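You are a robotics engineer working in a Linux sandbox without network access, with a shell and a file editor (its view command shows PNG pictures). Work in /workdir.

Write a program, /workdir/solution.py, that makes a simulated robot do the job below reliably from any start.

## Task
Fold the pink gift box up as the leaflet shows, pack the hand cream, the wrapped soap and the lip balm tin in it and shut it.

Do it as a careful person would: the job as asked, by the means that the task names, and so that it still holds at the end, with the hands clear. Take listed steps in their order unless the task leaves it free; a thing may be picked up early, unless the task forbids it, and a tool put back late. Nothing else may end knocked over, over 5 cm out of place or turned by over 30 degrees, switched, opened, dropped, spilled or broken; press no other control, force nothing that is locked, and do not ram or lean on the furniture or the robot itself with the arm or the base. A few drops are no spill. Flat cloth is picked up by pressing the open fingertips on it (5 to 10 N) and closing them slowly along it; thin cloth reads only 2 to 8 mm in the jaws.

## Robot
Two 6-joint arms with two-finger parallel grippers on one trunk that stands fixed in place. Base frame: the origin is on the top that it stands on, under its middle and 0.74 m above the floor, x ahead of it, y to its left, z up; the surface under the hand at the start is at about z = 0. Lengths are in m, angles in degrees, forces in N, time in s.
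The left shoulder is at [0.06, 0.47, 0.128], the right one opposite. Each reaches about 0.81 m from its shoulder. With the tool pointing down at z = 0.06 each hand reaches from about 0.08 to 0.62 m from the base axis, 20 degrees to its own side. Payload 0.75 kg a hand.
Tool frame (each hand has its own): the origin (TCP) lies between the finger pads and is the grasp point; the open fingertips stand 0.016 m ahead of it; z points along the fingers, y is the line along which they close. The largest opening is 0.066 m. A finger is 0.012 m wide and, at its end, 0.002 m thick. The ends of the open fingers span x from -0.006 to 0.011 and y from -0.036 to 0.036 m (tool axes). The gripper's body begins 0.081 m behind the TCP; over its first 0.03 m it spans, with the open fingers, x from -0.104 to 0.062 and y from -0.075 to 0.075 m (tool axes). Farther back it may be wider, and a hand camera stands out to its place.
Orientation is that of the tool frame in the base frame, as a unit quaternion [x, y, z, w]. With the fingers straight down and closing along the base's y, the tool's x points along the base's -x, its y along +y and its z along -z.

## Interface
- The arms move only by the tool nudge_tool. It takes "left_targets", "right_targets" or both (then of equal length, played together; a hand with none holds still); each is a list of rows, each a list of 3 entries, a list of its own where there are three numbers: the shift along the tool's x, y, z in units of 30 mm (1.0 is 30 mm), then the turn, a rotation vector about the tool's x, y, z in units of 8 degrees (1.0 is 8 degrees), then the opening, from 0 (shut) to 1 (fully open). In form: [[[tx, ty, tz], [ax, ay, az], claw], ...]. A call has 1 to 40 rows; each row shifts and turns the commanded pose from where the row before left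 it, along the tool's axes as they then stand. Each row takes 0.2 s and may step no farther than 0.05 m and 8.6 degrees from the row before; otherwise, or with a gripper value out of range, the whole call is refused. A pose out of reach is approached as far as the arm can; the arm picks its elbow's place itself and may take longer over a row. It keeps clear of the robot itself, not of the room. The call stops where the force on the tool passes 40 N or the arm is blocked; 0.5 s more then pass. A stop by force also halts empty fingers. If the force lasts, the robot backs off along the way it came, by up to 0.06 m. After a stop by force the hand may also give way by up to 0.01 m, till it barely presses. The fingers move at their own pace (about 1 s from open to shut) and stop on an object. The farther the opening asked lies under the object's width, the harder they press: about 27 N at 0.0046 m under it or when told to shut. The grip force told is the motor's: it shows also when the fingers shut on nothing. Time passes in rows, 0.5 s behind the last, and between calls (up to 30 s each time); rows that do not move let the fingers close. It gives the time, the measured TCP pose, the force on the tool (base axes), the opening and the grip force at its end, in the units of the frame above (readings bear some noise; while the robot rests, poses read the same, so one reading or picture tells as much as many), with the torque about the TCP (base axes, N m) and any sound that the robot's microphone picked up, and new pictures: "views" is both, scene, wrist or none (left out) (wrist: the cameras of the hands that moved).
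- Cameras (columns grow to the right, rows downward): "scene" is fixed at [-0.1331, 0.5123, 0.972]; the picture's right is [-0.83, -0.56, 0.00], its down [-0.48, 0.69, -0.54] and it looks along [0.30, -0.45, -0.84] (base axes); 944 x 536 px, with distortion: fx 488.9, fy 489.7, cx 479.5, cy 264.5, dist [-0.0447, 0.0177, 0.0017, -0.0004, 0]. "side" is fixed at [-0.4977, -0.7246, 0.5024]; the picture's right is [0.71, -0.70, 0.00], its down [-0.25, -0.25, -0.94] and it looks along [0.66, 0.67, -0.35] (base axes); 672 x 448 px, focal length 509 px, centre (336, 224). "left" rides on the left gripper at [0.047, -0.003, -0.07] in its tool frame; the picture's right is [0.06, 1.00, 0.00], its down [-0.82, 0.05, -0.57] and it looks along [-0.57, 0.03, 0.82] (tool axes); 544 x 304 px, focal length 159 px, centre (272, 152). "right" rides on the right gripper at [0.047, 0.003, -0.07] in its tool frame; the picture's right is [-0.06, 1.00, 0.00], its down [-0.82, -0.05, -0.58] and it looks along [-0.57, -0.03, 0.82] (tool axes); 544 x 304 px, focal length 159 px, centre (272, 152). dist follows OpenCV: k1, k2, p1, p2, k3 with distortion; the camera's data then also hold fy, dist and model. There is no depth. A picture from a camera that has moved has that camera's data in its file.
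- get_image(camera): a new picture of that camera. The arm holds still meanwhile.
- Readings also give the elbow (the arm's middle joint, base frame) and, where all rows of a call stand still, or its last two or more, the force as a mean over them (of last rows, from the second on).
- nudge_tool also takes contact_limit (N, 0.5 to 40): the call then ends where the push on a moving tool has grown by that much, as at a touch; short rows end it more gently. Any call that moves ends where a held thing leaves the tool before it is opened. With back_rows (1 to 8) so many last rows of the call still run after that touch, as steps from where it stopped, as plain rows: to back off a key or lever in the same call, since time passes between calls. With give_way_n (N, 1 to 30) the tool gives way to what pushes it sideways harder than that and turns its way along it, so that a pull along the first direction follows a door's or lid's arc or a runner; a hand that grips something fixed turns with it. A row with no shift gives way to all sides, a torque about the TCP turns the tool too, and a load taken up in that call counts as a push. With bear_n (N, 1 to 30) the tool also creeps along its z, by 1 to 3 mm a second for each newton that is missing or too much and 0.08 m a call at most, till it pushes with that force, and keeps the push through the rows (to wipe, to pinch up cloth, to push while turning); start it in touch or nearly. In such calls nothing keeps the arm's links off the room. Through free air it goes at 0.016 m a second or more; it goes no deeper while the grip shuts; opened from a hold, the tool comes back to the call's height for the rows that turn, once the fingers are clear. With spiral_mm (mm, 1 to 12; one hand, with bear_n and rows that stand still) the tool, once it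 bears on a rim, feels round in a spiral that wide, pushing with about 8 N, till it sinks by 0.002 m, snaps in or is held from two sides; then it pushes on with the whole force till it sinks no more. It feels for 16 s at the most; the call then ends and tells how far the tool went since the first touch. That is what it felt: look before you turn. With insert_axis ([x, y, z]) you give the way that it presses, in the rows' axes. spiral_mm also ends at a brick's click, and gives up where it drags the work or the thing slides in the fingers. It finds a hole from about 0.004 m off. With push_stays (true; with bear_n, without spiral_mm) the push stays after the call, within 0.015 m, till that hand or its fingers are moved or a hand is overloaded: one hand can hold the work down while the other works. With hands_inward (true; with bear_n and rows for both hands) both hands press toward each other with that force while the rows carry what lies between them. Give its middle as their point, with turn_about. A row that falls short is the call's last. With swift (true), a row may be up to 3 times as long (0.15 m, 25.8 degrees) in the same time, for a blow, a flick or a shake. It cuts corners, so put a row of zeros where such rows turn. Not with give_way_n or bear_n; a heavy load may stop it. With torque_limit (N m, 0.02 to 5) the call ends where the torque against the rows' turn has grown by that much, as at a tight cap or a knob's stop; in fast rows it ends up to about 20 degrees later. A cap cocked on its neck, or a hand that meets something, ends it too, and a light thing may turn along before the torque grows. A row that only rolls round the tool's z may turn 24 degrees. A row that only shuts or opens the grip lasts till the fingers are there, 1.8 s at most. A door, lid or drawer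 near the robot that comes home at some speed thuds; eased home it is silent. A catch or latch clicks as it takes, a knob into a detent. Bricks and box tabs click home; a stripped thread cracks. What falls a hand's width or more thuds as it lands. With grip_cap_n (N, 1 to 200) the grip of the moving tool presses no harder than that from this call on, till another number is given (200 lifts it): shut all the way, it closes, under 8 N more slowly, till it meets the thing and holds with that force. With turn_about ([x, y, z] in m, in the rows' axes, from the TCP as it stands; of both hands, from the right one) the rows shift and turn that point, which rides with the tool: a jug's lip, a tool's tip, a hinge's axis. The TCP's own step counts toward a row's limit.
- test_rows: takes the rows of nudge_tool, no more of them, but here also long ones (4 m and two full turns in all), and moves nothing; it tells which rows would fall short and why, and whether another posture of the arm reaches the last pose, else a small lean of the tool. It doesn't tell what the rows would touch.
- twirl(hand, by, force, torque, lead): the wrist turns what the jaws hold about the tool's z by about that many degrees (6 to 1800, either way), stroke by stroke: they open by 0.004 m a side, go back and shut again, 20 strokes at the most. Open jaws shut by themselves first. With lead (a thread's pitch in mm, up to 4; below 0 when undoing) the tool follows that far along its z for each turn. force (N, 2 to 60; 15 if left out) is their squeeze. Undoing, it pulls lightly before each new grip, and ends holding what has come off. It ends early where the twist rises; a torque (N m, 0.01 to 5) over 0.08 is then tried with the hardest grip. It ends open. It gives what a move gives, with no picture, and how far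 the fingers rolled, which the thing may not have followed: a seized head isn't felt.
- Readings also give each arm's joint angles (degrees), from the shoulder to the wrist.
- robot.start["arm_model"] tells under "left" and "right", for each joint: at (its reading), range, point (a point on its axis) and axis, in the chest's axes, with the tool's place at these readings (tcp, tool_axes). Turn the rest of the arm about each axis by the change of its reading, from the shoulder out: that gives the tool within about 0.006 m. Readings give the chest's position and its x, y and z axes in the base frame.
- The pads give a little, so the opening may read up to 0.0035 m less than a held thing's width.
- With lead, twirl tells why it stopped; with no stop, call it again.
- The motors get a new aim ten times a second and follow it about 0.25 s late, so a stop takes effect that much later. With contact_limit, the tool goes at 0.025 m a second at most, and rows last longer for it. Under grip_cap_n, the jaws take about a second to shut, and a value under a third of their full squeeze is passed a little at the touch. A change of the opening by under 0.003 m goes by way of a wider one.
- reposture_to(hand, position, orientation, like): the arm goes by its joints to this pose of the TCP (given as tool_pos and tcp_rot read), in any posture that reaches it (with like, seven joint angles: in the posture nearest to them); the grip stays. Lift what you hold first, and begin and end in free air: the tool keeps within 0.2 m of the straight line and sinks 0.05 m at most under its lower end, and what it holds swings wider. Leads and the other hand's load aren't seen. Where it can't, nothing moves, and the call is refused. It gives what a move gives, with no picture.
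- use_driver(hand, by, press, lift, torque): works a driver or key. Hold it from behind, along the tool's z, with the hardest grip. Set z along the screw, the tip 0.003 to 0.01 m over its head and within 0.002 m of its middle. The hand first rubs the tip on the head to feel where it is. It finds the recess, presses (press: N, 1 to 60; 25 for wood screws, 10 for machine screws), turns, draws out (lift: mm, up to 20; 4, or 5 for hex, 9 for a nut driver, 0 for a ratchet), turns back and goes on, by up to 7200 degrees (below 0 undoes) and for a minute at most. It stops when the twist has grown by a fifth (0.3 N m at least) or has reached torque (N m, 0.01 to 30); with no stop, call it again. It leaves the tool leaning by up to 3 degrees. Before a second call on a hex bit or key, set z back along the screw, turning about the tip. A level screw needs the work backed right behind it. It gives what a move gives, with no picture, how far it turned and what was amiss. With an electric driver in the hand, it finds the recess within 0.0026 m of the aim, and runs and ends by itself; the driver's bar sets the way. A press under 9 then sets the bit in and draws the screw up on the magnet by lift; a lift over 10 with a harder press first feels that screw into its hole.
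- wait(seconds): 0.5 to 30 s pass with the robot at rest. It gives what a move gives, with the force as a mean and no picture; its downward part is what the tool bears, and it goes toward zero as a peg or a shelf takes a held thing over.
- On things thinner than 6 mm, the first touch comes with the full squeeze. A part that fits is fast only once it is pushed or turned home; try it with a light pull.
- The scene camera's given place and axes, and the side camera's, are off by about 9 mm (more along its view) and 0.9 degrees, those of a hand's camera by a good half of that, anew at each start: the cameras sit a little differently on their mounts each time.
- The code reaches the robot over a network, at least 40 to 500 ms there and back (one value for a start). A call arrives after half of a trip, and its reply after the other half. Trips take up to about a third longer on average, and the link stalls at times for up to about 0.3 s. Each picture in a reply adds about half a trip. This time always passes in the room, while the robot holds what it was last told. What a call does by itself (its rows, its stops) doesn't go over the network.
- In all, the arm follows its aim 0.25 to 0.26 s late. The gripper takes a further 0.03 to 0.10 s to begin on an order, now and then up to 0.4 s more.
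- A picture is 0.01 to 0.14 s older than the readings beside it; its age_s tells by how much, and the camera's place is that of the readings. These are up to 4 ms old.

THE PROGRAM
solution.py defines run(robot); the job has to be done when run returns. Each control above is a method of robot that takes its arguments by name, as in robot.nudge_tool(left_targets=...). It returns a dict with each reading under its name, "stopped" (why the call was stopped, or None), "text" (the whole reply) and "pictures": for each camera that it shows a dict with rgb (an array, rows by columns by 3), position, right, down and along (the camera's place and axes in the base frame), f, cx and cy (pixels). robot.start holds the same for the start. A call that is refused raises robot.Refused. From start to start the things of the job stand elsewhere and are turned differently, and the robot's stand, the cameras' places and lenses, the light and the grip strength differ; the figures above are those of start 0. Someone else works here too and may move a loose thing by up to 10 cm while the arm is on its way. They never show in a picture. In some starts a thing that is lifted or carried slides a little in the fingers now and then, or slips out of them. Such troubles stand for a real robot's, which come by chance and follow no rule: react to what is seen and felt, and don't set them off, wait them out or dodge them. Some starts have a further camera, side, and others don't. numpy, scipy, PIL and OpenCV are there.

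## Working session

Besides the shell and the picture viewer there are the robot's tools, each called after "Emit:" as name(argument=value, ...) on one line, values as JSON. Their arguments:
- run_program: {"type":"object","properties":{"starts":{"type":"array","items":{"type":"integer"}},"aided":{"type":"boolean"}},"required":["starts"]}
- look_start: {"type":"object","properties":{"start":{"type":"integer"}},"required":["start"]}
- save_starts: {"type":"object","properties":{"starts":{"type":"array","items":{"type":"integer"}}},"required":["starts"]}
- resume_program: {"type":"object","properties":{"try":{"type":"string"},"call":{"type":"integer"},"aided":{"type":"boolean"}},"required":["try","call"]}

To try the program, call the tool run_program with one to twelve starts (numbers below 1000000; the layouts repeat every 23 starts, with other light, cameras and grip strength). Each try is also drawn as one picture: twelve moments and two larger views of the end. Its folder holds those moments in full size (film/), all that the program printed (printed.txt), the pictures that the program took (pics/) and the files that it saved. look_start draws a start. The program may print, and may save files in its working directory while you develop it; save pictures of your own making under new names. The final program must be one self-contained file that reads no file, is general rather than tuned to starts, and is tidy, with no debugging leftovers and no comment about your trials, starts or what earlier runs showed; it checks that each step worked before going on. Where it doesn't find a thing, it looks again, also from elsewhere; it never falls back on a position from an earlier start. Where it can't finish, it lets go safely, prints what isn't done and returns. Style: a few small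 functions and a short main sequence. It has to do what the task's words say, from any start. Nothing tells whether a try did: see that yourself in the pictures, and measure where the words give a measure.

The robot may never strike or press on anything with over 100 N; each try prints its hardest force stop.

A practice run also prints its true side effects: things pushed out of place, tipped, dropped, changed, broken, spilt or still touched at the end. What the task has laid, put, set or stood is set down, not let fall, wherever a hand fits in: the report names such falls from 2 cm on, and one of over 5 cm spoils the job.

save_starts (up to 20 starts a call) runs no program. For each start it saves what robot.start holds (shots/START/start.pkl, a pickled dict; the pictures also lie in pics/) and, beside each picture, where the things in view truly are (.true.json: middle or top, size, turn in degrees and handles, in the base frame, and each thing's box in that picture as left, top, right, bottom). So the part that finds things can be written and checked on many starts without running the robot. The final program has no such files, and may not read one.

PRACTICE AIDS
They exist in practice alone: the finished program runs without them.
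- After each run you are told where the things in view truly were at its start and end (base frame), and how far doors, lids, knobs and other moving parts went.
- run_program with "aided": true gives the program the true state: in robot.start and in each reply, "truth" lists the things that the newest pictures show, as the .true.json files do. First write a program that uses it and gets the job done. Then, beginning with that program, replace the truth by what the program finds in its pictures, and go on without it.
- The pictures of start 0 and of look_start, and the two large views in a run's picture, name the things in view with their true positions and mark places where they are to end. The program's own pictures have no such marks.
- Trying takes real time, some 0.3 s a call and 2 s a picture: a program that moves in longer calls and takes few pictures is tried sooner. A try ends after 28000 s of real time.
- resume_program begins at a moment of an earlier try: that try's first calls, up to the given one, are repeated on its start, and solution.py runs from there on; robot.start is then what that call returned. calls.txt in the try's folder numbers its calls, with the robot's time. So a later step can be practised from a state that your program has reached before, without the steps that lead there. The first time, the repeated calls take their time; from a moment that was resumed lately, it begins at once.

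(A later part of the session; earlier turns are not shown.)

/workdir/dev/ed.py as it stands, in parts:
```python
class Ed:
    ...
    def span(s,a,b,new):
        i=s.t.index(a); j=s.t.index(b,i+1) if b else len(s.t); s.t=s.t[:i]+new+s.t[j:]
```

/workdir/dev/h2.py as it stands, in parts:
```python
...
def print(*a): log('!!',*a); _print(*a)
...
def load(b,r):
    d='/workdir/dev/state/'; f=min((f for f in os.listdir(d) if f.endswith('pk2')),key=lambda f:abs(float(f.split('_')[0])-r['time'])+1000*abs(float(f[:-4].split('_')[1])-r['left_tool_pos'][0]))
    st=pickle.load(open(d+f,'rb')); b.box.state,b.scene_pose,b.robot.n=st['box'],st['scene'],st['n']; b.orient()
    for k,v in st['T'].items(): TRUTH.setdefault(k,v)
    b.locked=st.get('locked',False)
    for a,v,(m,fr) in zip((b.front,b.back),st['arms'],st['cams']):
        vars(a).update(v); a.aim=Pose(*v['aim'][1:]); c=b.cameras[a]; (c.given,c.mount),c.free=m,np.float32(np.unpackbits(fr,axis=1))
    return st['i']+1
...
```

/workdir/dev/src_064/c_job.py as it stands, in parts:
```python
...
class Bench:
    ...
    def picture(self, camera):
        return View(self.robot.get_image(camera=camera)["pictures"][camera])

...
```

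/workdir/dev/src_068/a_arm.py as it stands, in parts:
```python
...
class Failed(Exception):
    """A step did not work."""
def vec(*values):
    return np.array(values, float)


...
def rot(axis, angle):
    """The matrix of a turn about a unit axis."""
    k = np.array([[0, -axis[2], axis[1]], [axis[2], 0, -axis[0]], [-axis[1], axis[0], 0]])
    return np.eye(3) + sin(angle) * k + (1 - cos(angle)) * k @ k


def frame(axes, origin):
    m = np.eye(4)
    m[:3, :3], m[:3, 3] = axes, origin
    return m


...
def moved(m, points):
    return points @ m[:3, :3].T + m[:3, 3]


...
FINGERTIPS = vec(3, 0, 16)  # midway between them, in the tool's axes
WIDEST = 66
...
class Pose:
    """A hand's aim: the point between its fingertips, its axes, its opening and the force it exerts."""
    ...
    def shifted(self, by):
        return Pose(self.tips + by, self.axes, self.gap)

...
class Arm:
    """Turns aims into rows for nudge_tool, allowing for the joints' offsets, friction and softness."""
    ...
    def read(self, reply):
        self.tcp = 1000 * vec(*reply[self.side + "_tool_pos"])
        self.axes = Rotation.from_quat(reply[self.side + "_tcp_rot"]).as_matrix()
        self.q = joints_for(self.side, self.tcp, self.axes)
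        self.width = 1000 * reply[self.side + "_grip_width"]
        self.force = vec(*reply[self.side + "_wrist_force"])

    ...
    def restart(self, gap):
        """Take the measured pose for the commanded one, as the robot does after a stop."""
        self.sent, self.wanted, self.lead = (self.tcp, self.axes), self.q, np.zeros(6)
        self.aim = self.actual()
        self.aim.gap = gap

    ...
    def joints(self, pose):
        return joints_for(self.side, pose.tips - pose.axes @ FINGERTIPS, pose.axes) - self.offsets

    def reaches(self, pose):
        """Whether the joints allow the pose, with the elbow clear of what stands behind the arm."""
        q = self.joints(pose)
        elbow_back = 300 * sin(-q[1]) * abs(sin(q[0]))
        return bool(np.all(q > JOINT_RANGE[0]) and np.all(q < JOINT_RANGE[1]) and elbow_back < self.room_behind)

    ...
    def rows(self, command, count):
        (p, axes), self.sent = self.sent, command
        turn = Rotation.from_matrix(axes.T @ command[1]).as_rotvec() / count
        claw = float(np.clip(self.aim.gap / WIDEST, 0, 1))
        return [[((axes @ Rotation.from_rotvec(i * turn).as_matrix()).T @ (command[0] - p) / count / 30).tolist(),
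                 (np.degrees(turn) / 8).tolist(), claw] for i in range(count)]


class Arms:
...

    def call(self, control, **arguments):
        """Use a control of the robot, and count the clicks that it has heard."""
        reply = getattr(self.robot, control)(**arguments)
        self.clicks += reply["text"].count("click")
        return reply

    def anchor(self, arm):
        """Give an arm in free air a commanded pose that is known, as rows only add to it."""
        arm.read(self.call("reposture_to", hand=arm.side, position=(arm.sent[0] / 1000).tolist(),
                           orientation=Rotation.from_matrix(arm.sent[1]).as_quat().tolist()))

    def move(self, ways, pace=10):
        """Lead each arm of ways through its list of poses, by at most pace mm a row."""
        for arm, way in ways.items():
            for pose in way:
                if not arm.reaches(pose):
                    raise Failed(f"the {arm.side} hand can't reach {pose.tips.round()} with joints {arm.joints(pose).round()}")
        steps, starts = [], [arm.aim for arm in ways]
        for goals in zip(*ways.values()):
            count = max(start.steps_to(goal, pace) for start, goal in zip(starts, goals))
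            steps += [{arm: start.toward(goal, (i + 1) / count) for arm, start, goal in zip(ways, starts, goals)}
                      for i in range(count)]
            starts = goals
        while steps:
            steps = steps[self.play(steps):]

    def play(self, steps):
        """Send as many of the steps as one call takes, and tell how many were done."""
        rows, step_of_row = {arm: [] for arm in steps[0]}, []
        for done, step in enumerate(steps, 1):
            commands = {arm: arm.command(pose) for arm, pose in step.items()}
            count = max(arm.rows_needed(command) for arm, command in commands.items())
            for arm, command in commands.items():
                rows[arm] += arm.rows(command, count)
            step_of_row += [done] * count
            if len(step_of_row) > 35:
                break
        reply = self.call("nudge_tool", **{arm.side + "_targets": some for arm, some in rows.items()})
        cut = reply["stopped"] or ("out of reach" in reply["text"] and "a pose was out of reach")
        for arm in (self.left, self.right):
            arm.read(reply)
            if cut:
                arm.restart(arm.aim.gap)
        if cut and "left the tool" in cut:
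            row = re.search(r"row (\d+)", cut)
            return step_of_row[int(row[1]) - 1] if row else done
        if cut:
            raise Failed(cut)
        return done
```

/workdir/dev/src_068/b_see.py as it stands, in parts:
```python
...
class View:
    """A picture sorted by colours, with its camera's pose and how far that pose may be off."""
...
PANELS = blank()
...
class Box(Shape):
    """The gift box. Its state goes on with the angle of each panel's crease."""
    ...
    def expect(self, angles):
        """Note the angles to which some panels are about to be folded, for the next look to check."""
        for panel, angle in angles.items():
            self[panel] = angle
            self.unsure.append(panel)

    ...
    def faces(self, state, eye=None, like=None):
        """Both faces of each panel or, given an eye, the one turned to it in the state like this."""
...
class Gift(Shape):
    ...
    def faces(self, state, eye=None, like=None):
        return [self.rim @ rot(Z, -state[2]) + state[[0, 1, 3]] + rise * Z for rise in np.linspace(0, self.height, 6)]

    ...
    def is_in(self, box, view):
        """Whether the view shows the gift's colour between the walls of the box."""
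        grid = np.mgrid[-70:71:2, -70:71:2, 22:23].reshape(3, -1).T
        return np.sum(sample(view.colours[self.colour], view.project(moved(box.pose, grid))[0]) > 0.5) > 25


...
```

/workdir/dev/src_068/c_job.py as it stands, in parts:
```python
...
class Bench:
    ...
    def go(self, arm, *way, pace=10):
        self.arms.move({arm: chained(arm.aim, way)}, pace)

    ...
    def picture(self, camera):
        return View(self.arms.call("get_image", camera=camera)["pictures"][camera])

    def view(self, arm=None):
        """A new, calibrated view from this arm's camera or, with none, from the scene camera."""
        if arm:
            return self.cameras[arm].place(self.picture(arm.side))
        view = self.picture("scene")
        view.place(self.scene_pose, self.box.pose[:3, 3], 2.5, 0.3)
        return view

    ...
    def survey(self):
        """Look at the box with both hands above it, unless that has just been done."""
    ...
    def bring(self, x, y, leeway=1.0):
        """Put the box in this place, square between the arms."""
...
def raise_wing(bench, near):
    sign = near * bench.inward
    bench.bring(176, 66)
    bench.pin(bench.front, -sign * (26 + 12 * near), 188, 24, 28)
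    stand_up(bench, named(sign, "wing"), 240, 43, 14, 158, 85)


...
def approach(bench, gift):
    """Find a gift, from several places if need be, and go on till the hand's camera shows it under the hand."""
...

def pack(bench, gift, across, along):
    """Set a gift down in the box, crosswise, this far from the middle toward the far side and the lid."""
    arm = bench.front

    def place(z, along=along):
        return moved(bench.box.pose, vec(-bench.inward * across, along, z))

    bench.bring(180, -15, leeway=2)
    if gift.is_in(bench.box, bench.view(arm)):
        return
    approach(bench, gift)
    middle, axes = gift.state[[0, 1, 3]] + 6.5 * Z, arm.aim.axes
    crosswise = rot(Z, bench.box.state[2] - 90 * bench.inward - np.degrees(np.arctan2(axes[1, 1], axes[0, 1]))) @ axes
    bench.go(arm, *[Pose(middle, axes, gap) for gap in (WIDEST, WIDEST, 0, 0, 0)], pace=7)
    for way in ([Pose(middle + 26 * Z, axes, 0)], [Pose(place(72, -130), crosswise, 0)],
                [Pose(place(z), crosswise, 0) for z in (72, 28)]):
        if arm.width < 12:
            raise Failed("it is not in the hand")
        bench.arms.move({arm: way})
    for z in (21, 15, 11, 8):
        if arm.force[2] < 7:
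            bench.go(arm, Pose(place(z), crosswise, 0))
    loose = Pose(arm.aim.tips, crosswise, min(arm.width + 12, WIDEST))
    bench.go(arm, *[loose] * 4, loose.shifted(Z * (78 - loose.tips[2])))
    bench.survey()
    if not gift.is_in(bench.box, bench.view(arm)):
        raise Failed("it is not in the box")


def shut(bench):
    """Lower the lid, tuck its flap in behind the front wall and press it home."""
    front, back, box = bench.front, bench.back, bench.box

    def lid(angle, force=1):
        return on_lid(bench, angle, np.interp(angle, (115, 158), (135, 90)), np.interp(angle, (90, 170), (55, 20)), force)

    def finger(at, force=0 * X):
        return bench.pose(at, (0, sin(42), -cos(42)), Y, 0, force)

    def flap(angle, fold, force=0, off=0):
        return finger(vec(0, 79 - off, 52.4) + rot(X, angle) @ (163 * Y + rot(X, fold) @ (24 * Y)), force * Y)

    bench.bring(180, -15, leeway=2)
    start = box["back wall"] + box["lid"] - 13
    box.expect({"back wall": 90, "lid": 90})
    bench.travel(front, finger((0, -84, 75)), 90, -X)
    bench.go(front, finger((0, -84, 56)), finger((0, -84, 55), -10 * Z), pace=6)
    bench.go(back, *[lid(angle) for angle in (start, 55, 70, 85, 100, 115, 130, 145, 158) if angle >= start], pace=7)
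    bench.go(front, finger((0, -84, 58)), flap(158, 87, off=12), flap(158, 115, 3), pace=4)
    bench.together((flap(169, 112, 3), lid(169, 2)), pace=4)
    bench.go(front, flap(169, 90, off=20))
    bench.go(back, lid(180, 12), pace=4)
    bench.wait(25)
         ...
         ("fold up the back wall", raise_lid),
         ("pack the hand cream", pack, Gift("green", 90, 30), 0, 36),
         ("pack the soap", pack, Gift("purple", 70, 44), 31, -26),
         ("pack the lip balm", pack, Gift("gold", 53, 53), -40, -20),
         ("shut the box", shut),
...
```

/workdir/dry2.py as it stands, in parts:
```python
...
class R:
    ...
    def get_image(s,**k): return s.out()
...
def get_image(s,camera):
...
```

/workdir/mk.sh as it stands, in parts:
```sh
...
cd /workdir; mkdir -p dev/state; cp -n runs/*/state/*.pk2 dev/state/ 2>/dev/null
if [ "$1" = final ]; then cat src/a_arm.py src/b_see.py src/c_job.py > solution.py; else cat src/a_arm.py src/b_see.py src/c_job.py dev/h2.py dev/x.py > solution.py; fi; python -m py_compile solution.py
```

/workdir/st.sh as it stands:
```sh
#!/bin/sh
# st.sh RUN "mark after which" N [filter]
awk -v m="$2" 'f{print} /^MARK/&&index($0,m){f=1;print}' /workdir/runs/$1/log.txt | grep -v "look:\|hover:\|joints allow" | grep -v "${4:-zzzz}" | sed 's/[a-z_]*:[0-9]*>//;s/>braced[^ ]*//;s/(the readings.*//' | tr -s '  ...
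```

View /workdir/runs/068_start1/film.png

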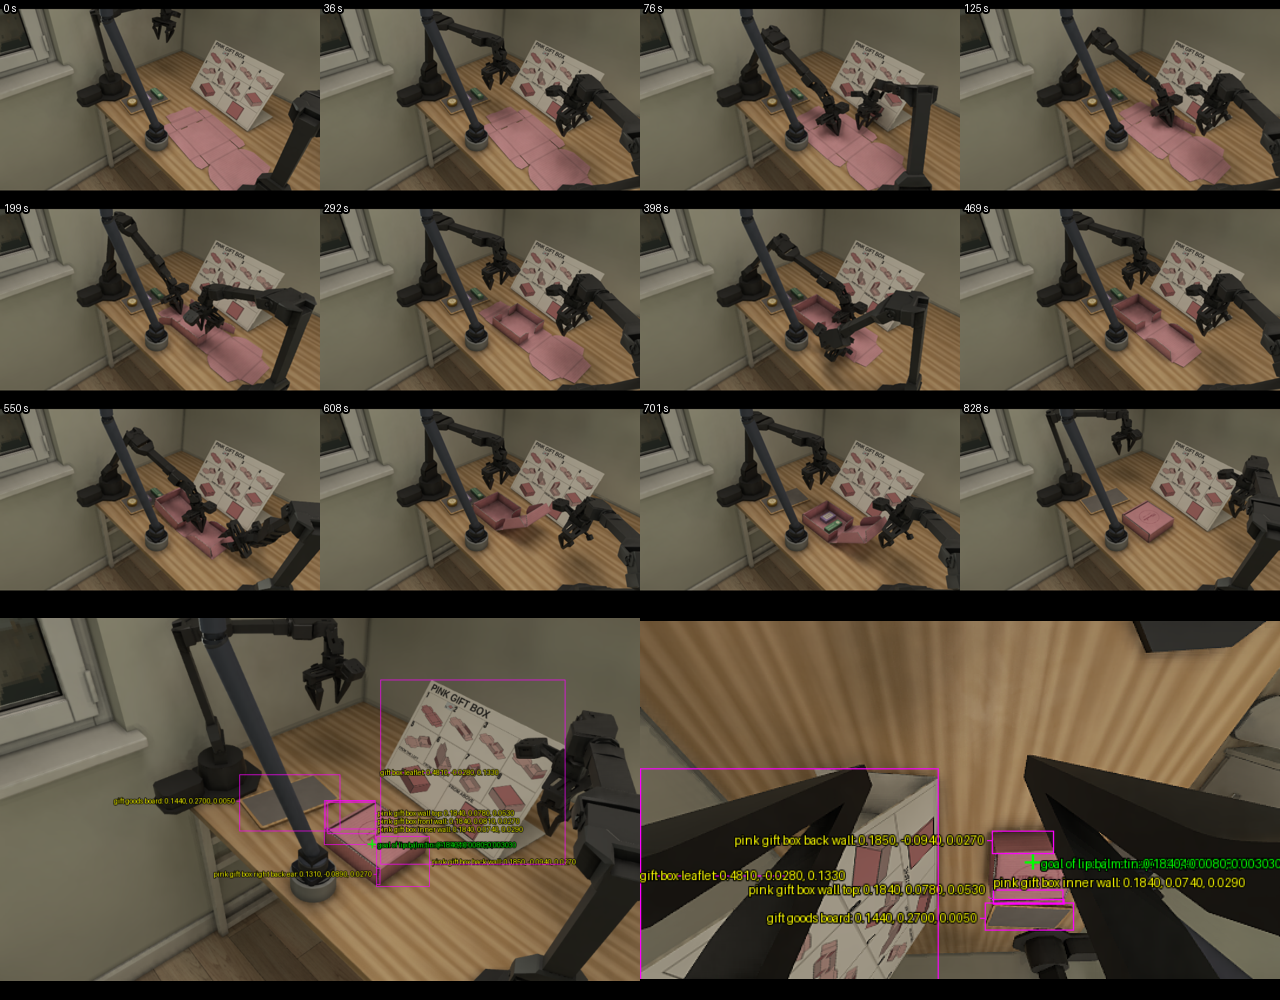

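```bash
cd /workdir && cat > dev/lay.py <<'E'
from dev.L import *
from scipy.spatial import cKDTree
def boxp(*r): return np.stack(np.meshgrid(*[np.linspace(a,b,int((b-a)/4)+2) for a,b in r]),-1).reshape(-1,3)
BODY=np.vstack([boxp((-40,25),(-75,75),(-111,-81)),boxp((-104,0),(-23,23),(-135,-85)),boxp((25,62),(-13,13),(-100,-62)),boxp((-30,30),(-30,30),(-225,-111))])
def fing(gap): return np.array([(x*(5+d*0.33)+2.5,sg*(gap/2+t*(2+d*0.42)),16-d) for d in range(0,64,3) for x in (-1,-.5,0,.5,1) for sg in (-1,1) for t in (0,1)])
box=Box(180,-10); box.state[2]=180
for p in PANELS: box[p]={'floor':0,'back wall':46,'lid':0}.get(p,90)
pts=[]
for f in box.faces(box.state):
    c=f.mean(0); pts+=[c+(f-c)*k for k in np.linspace(0,1,15)]
T=cKDTree(np.vstack(pts))
class A: side='left'; offsets=np.zeros(6); room_behind=65; joints=Arm.joints; reaches=Arm.reaches
for name,w,x,y,head in [('cream',30,0,36,0),('soap',44,31,-26,0),('tin',53,-40,-20,0),('cream',30,0,-34,0),('soap',44,30,30,-90),('soap',44,-30,30,-90),('tin',53,-28,22,0),('tin',53,28,22,0),('cream',30,-36,20,-90),('cream',30,36,20,-90),('tin',53,22,42,-90),('tin',53,-22,42,-90),('soap',44,20,-28,0),('soap',44,-20,-28,0)]:
    o=''
    for lean in (18,26,35):
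        ax=rot(Z,head)@rot(Y,180+lean); tips=moved(box.pose,vec(-x,y,9.5)); m=frame(ax,tips-ax@FINGERTIPS)
        P=moved(m,BODY); pole=(np.hypot(P[:,0]+0.36*np.maximum(P[:,2]-45,0),P[:,1])-np.where(P[:,2]<28,47,np.where(P[:,2]<75,32,20))).min()
        o+='  | fing %3.0f body %3.0f pole %3.0f %d %d'%(T.query(moved(m,fing(w+10)))[0].min(),T.query(P)[0].min(),pole,A().reaches(Pose(tips,ax,0)),A().reaches(Pose(tips+68*Z,ax,0)))
    print('%6s'%name,'%4d%4d%4d'%(x,y,head),o,ax[:,2].round(1),A().joints(Pose(tips+68*Z,ax,0)).round())
E
python -m dev.lay
```

```text
 cream    0  36   0   | fing   2 body  11 pole 152 1 1  | fing   1 body   9 pole 166 1 1  | fing   1 body   8 pole 182 1 1 [-0.6  0.  -0.8] [-64.  52. -49. -32. 102. -67.]
  soap   31 -26   0   | fing   3 body  39 pole 180 1 1  | fing   0 body  35 pole 194 1 1  | fing   1 body  32 pole 210 1 1 [-0.6  0.  -0.8] [-59.  40. -28. -30.  96. -57.]
   tin  -40 -20   0   | fing   4 body  22 pole 108 1 1  | fing   1 body   8 pole 123 1 1  | fing   1 body   1 pole 139 1 1 [-0.6  0.  -0.8] [-66.  34. -17. -32.  89. -61.]
 cream    0 -34   0   | fing   2 body  34 pole 149 1 1  | fing   1 body  24 pole 163 1 1  | fing   0 body  14 pole 179 1 1 [-0.6  0.  -0.8] [-61.  35. -19. -30.  92. -57.]
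  soap   30  30 -90   | fing   2 body   0 pole 145 1 1  | fing   1 body   0 pole 149 0 0  | fing   1 body   0 pole 154 0 0 [-0.   0.6 -0.8] [-77.  68. -79.  11. 135.  18.]
  soap  -30  30 -90   | fing   2 body   0 pole  89 1 1  | fing   1 body   0 pole  96 0 0  | fing   1 body   0 pole 103 0 0 [-0.   0.6 -0.8] [-82.  68. -79.   7. 136.  11.]
   tin  -28  22   0   | fing   5 body  26 pole 122 1 1  | fing   4 body  14 pole 136 1 1  | fing   2 body   2 pole 152 1 1 [-0.6  0.  -0.8] [-67.  44. -35. -32.  95. -65.]
   tin   28  22   0   | fing   3 body  25 pole 177 1 1  | fing   1 body  25 pole 192 1 1  | fing   1 body  25 pole 208 1 1 [-0.6  0.  -0.8] [-61.  52. -49. -31. 104. -64.]
 cream  -36  20 -90   | fing   1 body   1 pole  80 1 1  | fing   1 body   0 pole  85 0 0  | fing   0 body   0 pole  92 0 0 [-0.   0.6 -0.8] [-82.  68. -79.   6. 136.  11.]
 cream   36  20 -90   | fing   1 body   1 pole 148 1 1  | fing   1 body   0 pole 151 0 0  | fing   0 body   0 pole 154 0 0 [-0.   0.6 -0.8] [-76.  68. -79.  11. 135.  19.]
   tin   22  42 -90   | fing   1 body   0 pole 142 0 1  | fing   0 body   0 pole 147 0 0  | fing   1 body   0 pole 152 0 0 [-0.   0.6 -0.8] [-78.  68. -79.  10. 135.  17.]
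   tin  -22  42 -90   | fing   1 body   0 pole 102 0 1  | fing   0 body   0 pole 109 0 0  | fing   1 body   0 pole 117 0 0 [-0.   0.6 -0.8] [-81.  68. -79.   7. 135.  12.]
  soap   20 -28   0   | fing   2 body  36 pole 169 1 1  | fing   1 body  30 pole 183 1 1  | fing   1 body  26 pole 199 1 1 [-0.6  0.  -0.8] [-60.  39. -24. -30.  95. -57.]
  soap  -20 -28   0   | fing   2 body  28 pole 129 1 1  | fing   1 body  17 pole 143 1 1  | fing   1 body   7 pole 159 1 1 [-0.6  0.  -0.8] [-63.  34. -17. -31.  90. -59.]
```

```bash
cd /workdir && for s in 1 2 6 10 12 14 15 17; do echo "== $s"; awk '/MARK fold up the back/{f=1} /MARK pack the lip/{f=0} f' runs/068_start$s/log.txt | grep "^  look\|pack:11[45][0-9] .*\(cream\|soap\|tin\)\[[0-9]*, -\?[0-9][0-9]\?, [12]" | sed 's/pack:[0-9]*//' | tr -s ' ' | cut -c1-130 | awk '/look/{if(n++%3==0)print;next}{k=$4$5; if(k!=p&&l)print l; p=k; l=$0} END{print l}'; grep -o "box\[[^]]*\]" runs/068_start$s/log.txt | tail -3 | tr '\n' ' '; echo; done; W=190 ./st.sh 068_start6 "lip balm" 13 "scene\|left  \|right  " | tail -8
```

```text
== 1
 look 222 2 err [-4.8 -1.1 0.3] RS 95/90
 . 237 F[ 0 36 78] e[-1. -0.3 0.7] w41.1 f[ 0 1 -1] LBE=88 cream[185, -43, 13, -1, 0]
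 . 254 F[-31 -26 21] e[0.2 0.1 0.1] w43.2 f[-1 1 0] soap[213, 18, 23, 0, 0]
 . 255 F[-31 -26 15] e[-0.3 0.5 1. ] w43.2 f[0 1 0] soap[214, 18, 18, 0, 1]
 . 256 F[-31 -26 11] e[ 0.3 -0.1 1. ] w43.2 f[0 0 1] soap[213, 18, 14, 0, 1]
 look 284 2 err [-5.7 -1.2 0.3] RS 95/90
 . 279 F[ 40 -20 78] e[-1. 0.8 1.4] w63.1 f[ 1 1 -1] cream[185, -46, 13, 0, 0]
box[198, 82, 2, 178, 0] box[185, -8, 2, 180, 0] box[185, -6, 2, 180, 0] 
== 2
 look 222 2 err [-0.8 -3.2 0.9] RS 94/90
 . 236 F[ 0 36 8] e[0.6 1.2 0.2] w28.4 f[-1 2 2] cream[178, -49, 13, -1, 0]
 . 254 F[-31 -26 21] e[0.2 0.8 0.3] w43.1 f[0 1 1] soap[210, 14, 25, -1, 0]
 . 255 F[-31 -26 15] e[0.5 0.2 0.2] w43.1 f[0 1 2] soap[209, 14, 19, -1, 0]
 . 256 F[-31 -26 11] e[ 0.6 -0. -0.4] w43.1 f[-1 1 1] soap[209, 15, 14, 0, 0]
 look 284 2 err [-0.9 -3.3 0.9] RS 94/90
 . 277 F[ 40 -20 11] e[-0.3 0.3 -0.5] w50.9 f[0 0 0] tin[140, 9, 13, 15, 0]
box[194, 82, 2, 178, 0] box[182, -8, 2, 179, 0] box[182, -5, 2, 179, 0] 
== 6
 look 222 2 err [ 0.6 -2.9 0.2] RS 95/90 RW 125/102
 . 237 F[ 0 36 78] e[ 1.4 0.4 -0.3] w40.3 f[ 0 -1 -2] BW=31 LBE=84 L=-2 cream[182, -47, 13, -2, 0]
 . 254 F[-31 -26 21] e[ 1.5 2.6 -3.1] w43.1 f[0 2 1] soap[209, 15, 24, -1, 1]
 . 255 F[-31 -26 15] e[ 1.8 2.6 -3.2] w43.1 f[0 1 1] soap[209, 15, 18, -1, 1]
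 . 256 F[-31 -26 11] e[ 1.5 3.1 -3.2] w43.1 f[-1 0 0] soap[209, 15, 14, -1, 1]
 look 284 2 err [-1.4 -2.6 -0.4] RS 95/90 RW 125/102
 . 279 F[ 40 -20 78] e[ 0.6 0.9 -2.6] w63.4 f[ 0 -1 -2] box[183, -8, 2, 180, 0] tin[139, 8, 13, -11, 0]
box[183, -5, 2, 180, 0] box[183, -8, 2, 180, 0] box[183, -5, 2, 180, 0] 
== 10
 look 232 2 err [ 5.6 -3.6 1.3] RS 94/90
 . 245 F[ 0 36 11] e[ 0.7 -1.5 0.2] w28.5 f[0 0 0] cream[178, -44, 13, -1, 0]
 . 263 F[-31 -26 28] e[ 1.3 -0.3 0.4] w43.3 f[-1 1 1] soap[206, 17, 29, 0, 1]
 . 264 F[-31 -26 21] e[ 1.5 -0.1 0.1] w43.3 f[1 0 0] soap[206, 17, 22, 0, 1]
 . 265 F[-31 -26 15] e[ 1.5 -0.4 -0.4] w43.3 f[-1 1 1] soap[206, 17, 16, 0, 1]
 . 266 F[-31 -26 11] e[ 1.6 -0.3 0.9] w43.3 f[-1 1 4] soap[206, 17, 13, 0, 0]
 look 294 2 err [ 5.4 -3.5 1.3] RS 94/90
 . 289 F[ 40 -20 78] e[1.5 0.8 1. ] w62.7 f[ 1 0 -2] cream[178, -46, 13, 0, 0]
box[190, 83, 2, 179, 0] box[190, 85, 2, 179, 0] box[177, -6, 2, 179, 0] 
== 12
 look 268 2 err [4.6 0.2 0.2] F 91/84 LS 94/90 RW 128/101
 . 282 F[ 0 36 8] e[ 0.1 -1.8 2.2] w28.6 f[ 1 -1 6] cream[181, 43, 13, 1, 0]
 . 302 F[ 31 -26 11] e[ 1.1 -1.8 3.6] w43.0 f[ 0 -1 7] soap[213, -18, 13, 0, 1]
 . 321 F[-40 -20 21] e[ 0.9 -2. 1.9] w50.9 f[1 1 1] tin[142, -14, 24, -10, 0]
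 . 322 F[-40 -20 15] e[ 1. -1.7 1.4] w50.9 f[0 1 1] tin[142, -14, 17, -11, 0]
 . 323 F[-40 -20 11] e[ 0.7 -1.8 1. ] w50.9 f[1 1 1] tin[142, -14, 13, -10, 0]
 look 330 2 err [ 4.5 -0.3 -0.3] F 91/84 LS 94/90 RW 128/101
 . 325 F[-40 -20 78] e[ 0.9 -2.7 -0.5] w62.3 f[ 1 -1 -1] cream[181, 43, 13, -1, 0]
box[177, 8, 2, 0, 0] box[177, 6, 2, 0, 0] box[177, 3, 2, 0, 0] 
== 14
 look 258 2 err [-3.5 -6.3 0.6] F 95/85 RS 95/90
 . 279 F[ 0 36 78] e[-0.2 -2.6 -0.3] w40.6 f[ 0 0 -2] LBE=87 cream[191, -45, 13, -1, 0]
 . 296 F[-31 -26 21] e[-0. -2.9 1. ] w43.0 f[0 0 0] soap[223, 17, 24, -1, 0]
 . 297 F[-31 -26 15] e[-0.3 -2.5 0.7] w43.0 f[-1 1 1] soap[223, 17, 17, 0, 0]
 . 298 F[-31 -26 11] e[-0.4 -2.5 0.2] w43.0 f[0 1 4] soap[223, 17, 13, -1, 0]
 look 326 2 err [-3.7 -5.8 0.8] F 95/85 RS 95/90
 . 321 F[ 40 -20 78] e[-0.1 -1.8 -1.3] w62.5 f[ 0 0 -2] cream[190, -47, 13, 0, 0]
box[187, -1, 2, 180, 0] box[187, 1, 2, 180, 1] box[187, -2, 2, -180, 0] 
== 15
 look 222 2 err [ 0.4 -2.2 0.8] F 87/80 RS 95/90 RW 127/100
 . 235 F[ 0 36 11] e[ 1.1 -1.3 -2.9] w28.5 f[ 0 -2 4] cream[181, -46, 13, -1, 0]
 . 255 F[-31 -26 28] e[ 0.6 -0.2 -4.2] w42.8 f[ 0 -1 1] soap[211, 15, 29, -1, 1]
 . 256 F[-31 -26 21] e[ 1. -0.3 -3.9] w42.8 f[-1 1 1] soap[210, 15, 22, -1, 1]
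 . 257 F[-31 -26 15] e[ 1.3 -1.1 -3.1] w42.8 f[0 1 0] soap[210, 16, 17, -1, 1]
 . 258 F[-31 -26 11] e[ 1.1 -0.2 -3.2] w42.8 f[0 0 2] soap[210, 15, 13, -1, 1]
 look 286 2 err [ 0.7 -3.4 0.4] F 87/80 RS 95/90 RW 127/100
 . 281 F[ 40 -20 78] e[ 0.1 -0.4 -4.1] w62.9 f[ 0 0 -2] cream[180, -49, 13, 1, 0]
box[196, 82, 2, 178, 0] box[182, -9, 2, 179, 0] box[183, 1, 2, 179, 0] 
== 17
 look 236 2 err [0.2 3.6 0.7] RS 94/90
 . 249 F[ 0 36 11] e[-0.6 -1.7 1.6] w28.2 f[-1 0 2] cream[184, -47, 13, -2, 0]
 . 268 F[-31 -26 21] e[-0.8 -2.8 2.1] w42.9 f[0 1 0] soap[216, 15, 24, -2, 0]
 . 269 F[-31 -26 15] e[-0.8 -2.4 1.2] w42.9 f[-2 1 0] soap[216, 15, 17, -2, 0]
 . 270 F[-31 -26 11] e[-0.7 -2. 1.7] w42.9 f[0 1 0] soap[216, 14, 13, -2, 0]
 look 298 2 err [-0.4 2.8 1.1] RS 94/90
 . 293 F[ 40 -20 78] e[ 0. -3.1 1.1] w63.0 f[ 0 0 -2] cream[184, -49, 13, -1, 0]
box[184, 56, 1, 177, 0] box[185, 69, 1, 177, 0] box[186, 75, 2, 176, 0] 
 . 290 shut:1178 F[ 0 -71 89] e[ 1.2 1.6 -3.2] w0.0 f[ 1 -5 0] F=111
 . 291 shut:1179 F[ 0 -76 60] e[-0.7 3.2 -2.1] w0.0 f[ 0 -2 2] B[ 0 -3 73] e[-2.4 3.7 -2.1] w0.1 f[0 5 0] BW=88 F=107 L=83
 . 292 shut:1180 F[ 0 -106 60] e[-0.1 3. -2.2] w0.0 f[-2 2 -1] F=92 box[183, -5, 2, 180, 0] cream[182, -46, 13, -1, 0] soap[208, 16, 13, 0, 0] tin[139, 10, 13, -11, 0]
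 . 293 shut:1181 B[ 0 -5 55] e[-1.4 2.6 11.1] w0.1 f[ 1 5 23] BW=90 F=95 tin[140, 13, 12, -11, 1]
 . 294 shut:1182 BW=88 F=87 LW=88 L=93 RW=136 soap[224, 15, 13, 0, 0] tin[163, 12, 12, -7, 0]
 . 295 shut:1183 B[ 0 4 125] e[-2.3 1.9 -2.1] w0.1 f[-1 -4 1] RW=103
 . 296 shut:1184 
 look 301 2 err [-1.1 -3.1 -0.4] BW 87/88 L 92/94 F 81/86 LW 101/88 RS 95/90 RW 125/103
```

```bash
cd /workdir && sed -i "s/^for name,w,x,y,head in .*/for name,w,x,y,head in [('cream',30,0,32,0),('cream',30,-6,32,0),('soap',44,26,-29,90),('soap',44,26,-29,85),('soap',44,26,-29,80),('tin',53,-30,-23,0),('tin',53,-30,-23,20)]:/; s/for d in range(0,64,3)/for d in range(15,64,3)/" dev/lay.py && python -m dev.lay; grep -n "stopped\|reach" runs/068_start17/log.txt | head -2 | cut -c1-400; python - <<'E'
import pickle,glob
for s in (2,10,14):
    fs=sorted(glob.glob(f'/workdir/runs/068_start{s}/tr/*.pkl'),key=lambda f:int(f.split('/')[-1][:-4]))
    r=pickle.load(open(fs[-3],'rb')); print(s,r.get('time'),[(t['name'][14:],t['now']) for t in r['truth'] if 'now' in t and ('lid' in t['name'] or 'back wall' in t['name'])])
E
```

```text
 cream    0  32   0   | fing   5 body  15 pole 151 1 1  | fing   2 body  13 pole 165 1 1  | fing   1 body  12 pole 181 1 1 [-0.6  0.  -0.8] [-64.  50. -46. -32. 101. -66.]
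 cream   -6  32   0   | fing   7 body  18 pole 145 1 1  | fing   1 body  13 pole 159 1 1  | fing   1 body  11 pole 175 1 1 [-0.6  0.  -0.8] [-65.  49. -45. -32. 100. -66.]
  soap   26 -29  90   | fing   3 body  36 pole 136 1 1  | fing   1 body  31 pole 139 1 1  | fing   1 body  27 pole 139 1 1 [-0.  -0.6 -0.8] [ -66.    9.   24.  -30.   28. -133.]
  soap   26 -29  85   | fing   1 body  35 pole 139 1 1  | fing   1 body  29 pole 143 1 1  | fing   1 body  24 pole 147 1 1 [-0.  -0.6 -0.8] [ -64.   10.   23.  -35.   31. -123.]
  soap   26 -29  80   | fing   1 body  35 pole 142 1 1  | fing   1 body  27 pole 147 1 1  | fing   1 body  22 pole 153 1 1 [-0.1 -0.6 -0.8] [ -63.   11.   22.  -38.   35. -116.]
   tin  -30 -23   0   | fing   2 body  25 pole 118 1 1  | fing   1 body  13 pole 133 1 1  | fing   0 body   1 pole 149 1 1 [-0.6  0.  -0.8] [-65.  35. -17. -31.  89. -60.]
   tin  -30 -23  20   | fing   0 body  20 pole 117 1 1  | fing   1 body   6 pole 131 1 1  | fing   0 body   0 pole 146 1 1 [-0.5 -0.2 -0.8] [-63.  27.  -4. -36.  75. -71.]
57:  . 51 raise_side:936>stand_up:918>reach_behind:900>travel:711   B[-110   64   41] e[ 0.  -0.1 -0.6] w65.9 f[2 2 0] 
58:  . 52 raise_side:936>stand_up:918>reach_behind:901   B[-108   64   16] e[-1.1 -0.4 -0.8] w65.9 f[-1  0  1] 
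2 None [('lid flap', 87.9), ('lid', 91.7), ('right lid wing', 97.3), ('left lid wing', 100.4)]
10 None [('lid flap', 87.9), ('lid', 91.7), ('right lid wing', 96.4), ('left lid wing', 96.8)]
14 None [('lid flap', 88.4), ('lid', 91.1), ('right lid wing', 100.9), ('left lid wing', 101.4)]
```

```bash
cd /workdir && grep "308 stopped" runs/068_start17/log.txt; PYTHONPATH=. python - <<'E'
from dev.ed import Ed
with Ed('src/c_job.py') as e:
    e.span("def pack(bench","def shut(bench)",'''def pack(bench, gift, across, along, turn):
    """Set a gift down in the box, this far from the middle toward the far side and the lid, turned from crosswise."""
    arm = bench.front

    def held(z, along=along, turn=turn):
        heading = bench.box.state[2] + (turn - 90) * bench.inward
        return Pose(moved(bench.box.pose, vec(-bench.inward * across, along, z)),
                    rot(Z, heading - np.degrees(np.arctan2(axes[1, 1], axes[0, 1]))) @ axes, 0)

    bench.bring(180, -15, leeway=2)
    if gift.is_in(bench.box, bench.view(arm)):
        return
    approach(bench, gift)
    middle, axes = gift.state[[0, 1, 3]] + 6.5 * Z, arm.aim.axes
    bench.go(arm, *[Pose(middle, axes, gap) for gap in (WIDEST, WIDEST, 0, 0, 0)], pace=7)
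    for way in ([Pose(middle + 26 * Z, axes, 0)], [held(72, -135, 0)], [held(72), held(28)]):
        if arm.width < 12:
            raise Failed("it is not in the hand")
        bench.arms.move({arm: way})
    for z in (21, 15, 11, 8):
        if arm.force[2] < 7:
            bench.go(arm, held(z))
    loose = Pose(arm.aim.tips, arm.aim.axes, min(arm.width + 11, WIDEST))
    bench.go(arm, *[loose] * 4, loose.shifted(Z * (78 - loose.tips[2])))
    bench.survey()
    if not gift.is_in(bench.box, bench.view(arm)):
        raise Failed("it is not in the box")


''')
    e.sub("30), 0, 36)","30), -3, 32, 0)"); e.sub("44), 31, -26)","44), 25, -29, 90)"); e.sub("53), -40, -20)","53), -31, -22, 0)")
    e.sub("240, 43, 14, 158, 85)","240, 43, 14, 153, 85)")
    e.sub("""    start = box["back wall"] + box["lid"] - 13
    box.expect({"back wall": 90, "lid": 90})""","""    start = np.clip(box["back wall"] + box["lid"] - 13, 28, 145)
    box.expect({"lid": 92, "back wall": 88})""")
with Ed('src/a_arm.py') as e:
    e.span("    def call(self","    def move(self",'''    def call(self, control, **arguments):
        """Use a control that moves or waits, count the clicks heard, and tell what cut it short if anything did."""
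        reply = getattr(self.robot, control)(**arguments)
        self.clicks += reply["text"].count("click")
        cut = reply["stopped"] or ("out of reach" in reply["text"] and "a pose was out of reach")
        for arm in (self.left, self.right):
            arm.read(reply)
            if cut:
                arm.restart(arm.aim.gap)
        return cut

    def anchor(self, arm):
        """Give an arm in free air a commanded pose that is known, as rows only add to it."""
        self.call("reposture_to", hand=arm.side, position=(arm.sent[0] / 1000).tolist(),
                  orientation=Rotation.from_matrix(arm.sent[1]).as_quat().tolist())

''')
    e.span("        reply = self.call(\"nudge_tool\"","        if cut and \"left the","""        cut = self.call("nudge_tool", **{arm.side + "_targets": some for arm, some in rows.items()})
""")
with Ed('src/c_job.py') as e:
    e.sub("""View(self.arms.call("get_image", camera=camera)["pictures"][camera])""","""View(self.robot.get_image(camera=camera)["pictures"][camera])""")
E
./mk.sh; (python dry2.py 0 fast > /tmp/d0.txt 2>&1 & python dry2.py 18 fast > /tmp/d18.txt 2>&1; wait); cut -c1-160 /tmp/d0.txt /tmp/d18.txt; for s in 12 14; do W=170 ./st.sh 068_start$s "find the box" 34 "scene\|left  \|right  \|slide\|back_off\|anchor" | grep -A12 "pin" | head -14; done
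```

```text
   > 308 stopped (right hand): the force on the tool passed its limit at 40 N (the readings are from after the stop); the commanded pose is now the measured one
NEAR {'hands': 20} raise_side:300>stand_up:281>pry:252>braced:71>together:66 [-107.   43. -108.] [ -40.   75. -111.]
NEAR {'hands': 20} raise_side:300>stand_up:281>pry:253>braced:71>together:66 [-107.   43. -108.] [ -40.   75. -111.]
NEAR {'hands': 17} raise_wing:404>stand_up:281>pry:252>braced:71>together:66 [-105.   40. -100.] [ -27.   75. -111.]
NEAR {'hands': 18} raise_wing:404>stand_up:281>pry:253>braced:71>together:66 [-105.   40. -100.] [ -27.   75. -111.]
NEAR {'hands': 17} raise_wing:404>stand_up:282>reach_behind:265 [-55.  83. -79.] [-40.  61. -81.]
The box is folded, packed and shut.
dry ok 198 calls 573 s
NEAR {'leaflet': 4} raise_wing:404>stand_up:283>overfold:273
The box is folded, packed and shut.
dry ok 198 calls 572 s
 . 49 pin:766>hold:725>travel:711 F[-5 22 26] e[-0.9 -1.1 1.7] w0.0 f[0 0 1] 
 . 50 pin:766>hold:726 F[-5 22 6] e[-1.6 -1. 3.7] w0.0 f[ 2 13 24] 
 look 52 1 err [5.2 1.5 0.1] 
 . 53 stand_up:917>pry:884>travel:711 B[142 64 21] e[1.4 0.7 3.6] w0.1 f[ 0 -1 1] 
 . 54 stand_up:917>pry:885 B[141 64 1] e[0.4 1.9 2.7] w0.1 f[-1 3 12] 
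 . 55 stand_up:917>pry:887 F[-5 23 6] e[-3. -2.6 3.5] w0.0 f[-10 5 24] B[133 64 4] e[ 0.3 4.5 -0.3] w0.1 f[20 -4 3] 
 . 56 stand_up:917>pry:888 F[-5 23 6] e[-3.3 -2.8 3.6] w0.0 f[-7 6 24] B[120 64 40] e[-16.6 1.2 -6.6] w0.1 f[ 2 -2 -2] RS=6
 . 57 stand_up:917>pry:889 F[-5 23 6] e[-3.2 -2.9 3.7] w0.0 f[ 1 9 23] B[141 64 33] e[-2.1 -0.3 0.9] w0.1 f[-2 2 -1] box[162, 71, 2, -2, 0]
 . 58 stand_up:918>reach_behind:900>travel:711 B[110 64 41] e[-0.4 -0.4 1.7] w65.9 f[-3 3 0] 
 . 59 stand_up:918>reach_behind:901 B[108 64 16] e[ 1.4 -0.4 2.2] w65.9 f[ 1 -1 1] 
 . 60 stand_up:919>overfold:906 B[37 64 33] e[-2.2 -0.6 -1.9] w29.8 f[0 0 1] RS=7
 . 61 stand_up:919>overfold:908 
 . 62 stand_up:919>overfold:909 B[75 64 97] e[-0.9 0.1 0.8] w54.6 f[ 0 1 -2] 
 look 66 2 err [5.5 1.9 0.2] RS 6/7
 . 42 pin:766>hold:725>travel:711 F[ 5 22 26] e[ 1.5 0.6 -0.7] w0.0 f[0 0 2] 
 . 43 pin:766>hold:726 F[ 5 22 6] e[3. 0. 3.9] w0.0 f[-1 14 24] 
 look 45 1 err [-2.1 -3.8 0.4] 
 . 46 stand_up:917>pry:884>travel:711 B[-142 64 21] e[ 0.1 -1.8 -0.8] w0.0 f[0 0 1] 
 . 47 stand_up:917>pry:885 B[-142 64 1] e[0.8 0.3 2.2] w0.0 f[ 4 4 18] 
 . 48 stand_up:917>pry:887 F[ 5 22 6] e[ 3.2 -1.5 3.9] w0.0 f[ 9 4 25] B[-134 64 3] e[-0.2 2.7 0.3] w0.0 f[-20 -6 3] 
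 . 49 stand_up:917>pry:888 F[ 5 22 6] e[ 3.5 -2.1 3.9] w0.0 f[ 7 6 24] B[-120 64 40] e[16.6 -0.8 -5.6] w0.0 f[-2 -2 -1] LS=4 box[172, -67, 2, -179, 0]
 . 50 stand_up:917>pry:889 F[ 5 22 6] e[ 3.5 -1.9 4. ] w0.0 f[-1 10 23] B[-141 64 33] e[ 1.2 -0.8 0.3] w0.0 f[1 2 0] 
 . 51 stand_up:918>reach_behind:900>travel:711 B[-110 64 41] e[-0.7 -0.8 -1. ] w65.8 f[ 3 2 -1] 
 . 52 stand_up:918>reach_behind:901 B[-108 64 16] e[-0.4 -1.3 0.5] w65.8 f[-2 0 1] 
 . 53 stand_up:919>overfold:906 B[-37 64 33] e[ 2.7 0.3 -2.7] w30.3 f[-1 0 1] LS=6
 . 54 stand_up:919>overfold:908 
 . 55 stand_up:919>overfold:909 B[-75 64 97] e[-0.1 -1.1 1.2] w55.0 f[-1 1 -2] 
 look 59 2 err [-3.1 -4.2 0.6] LS 6/6
```

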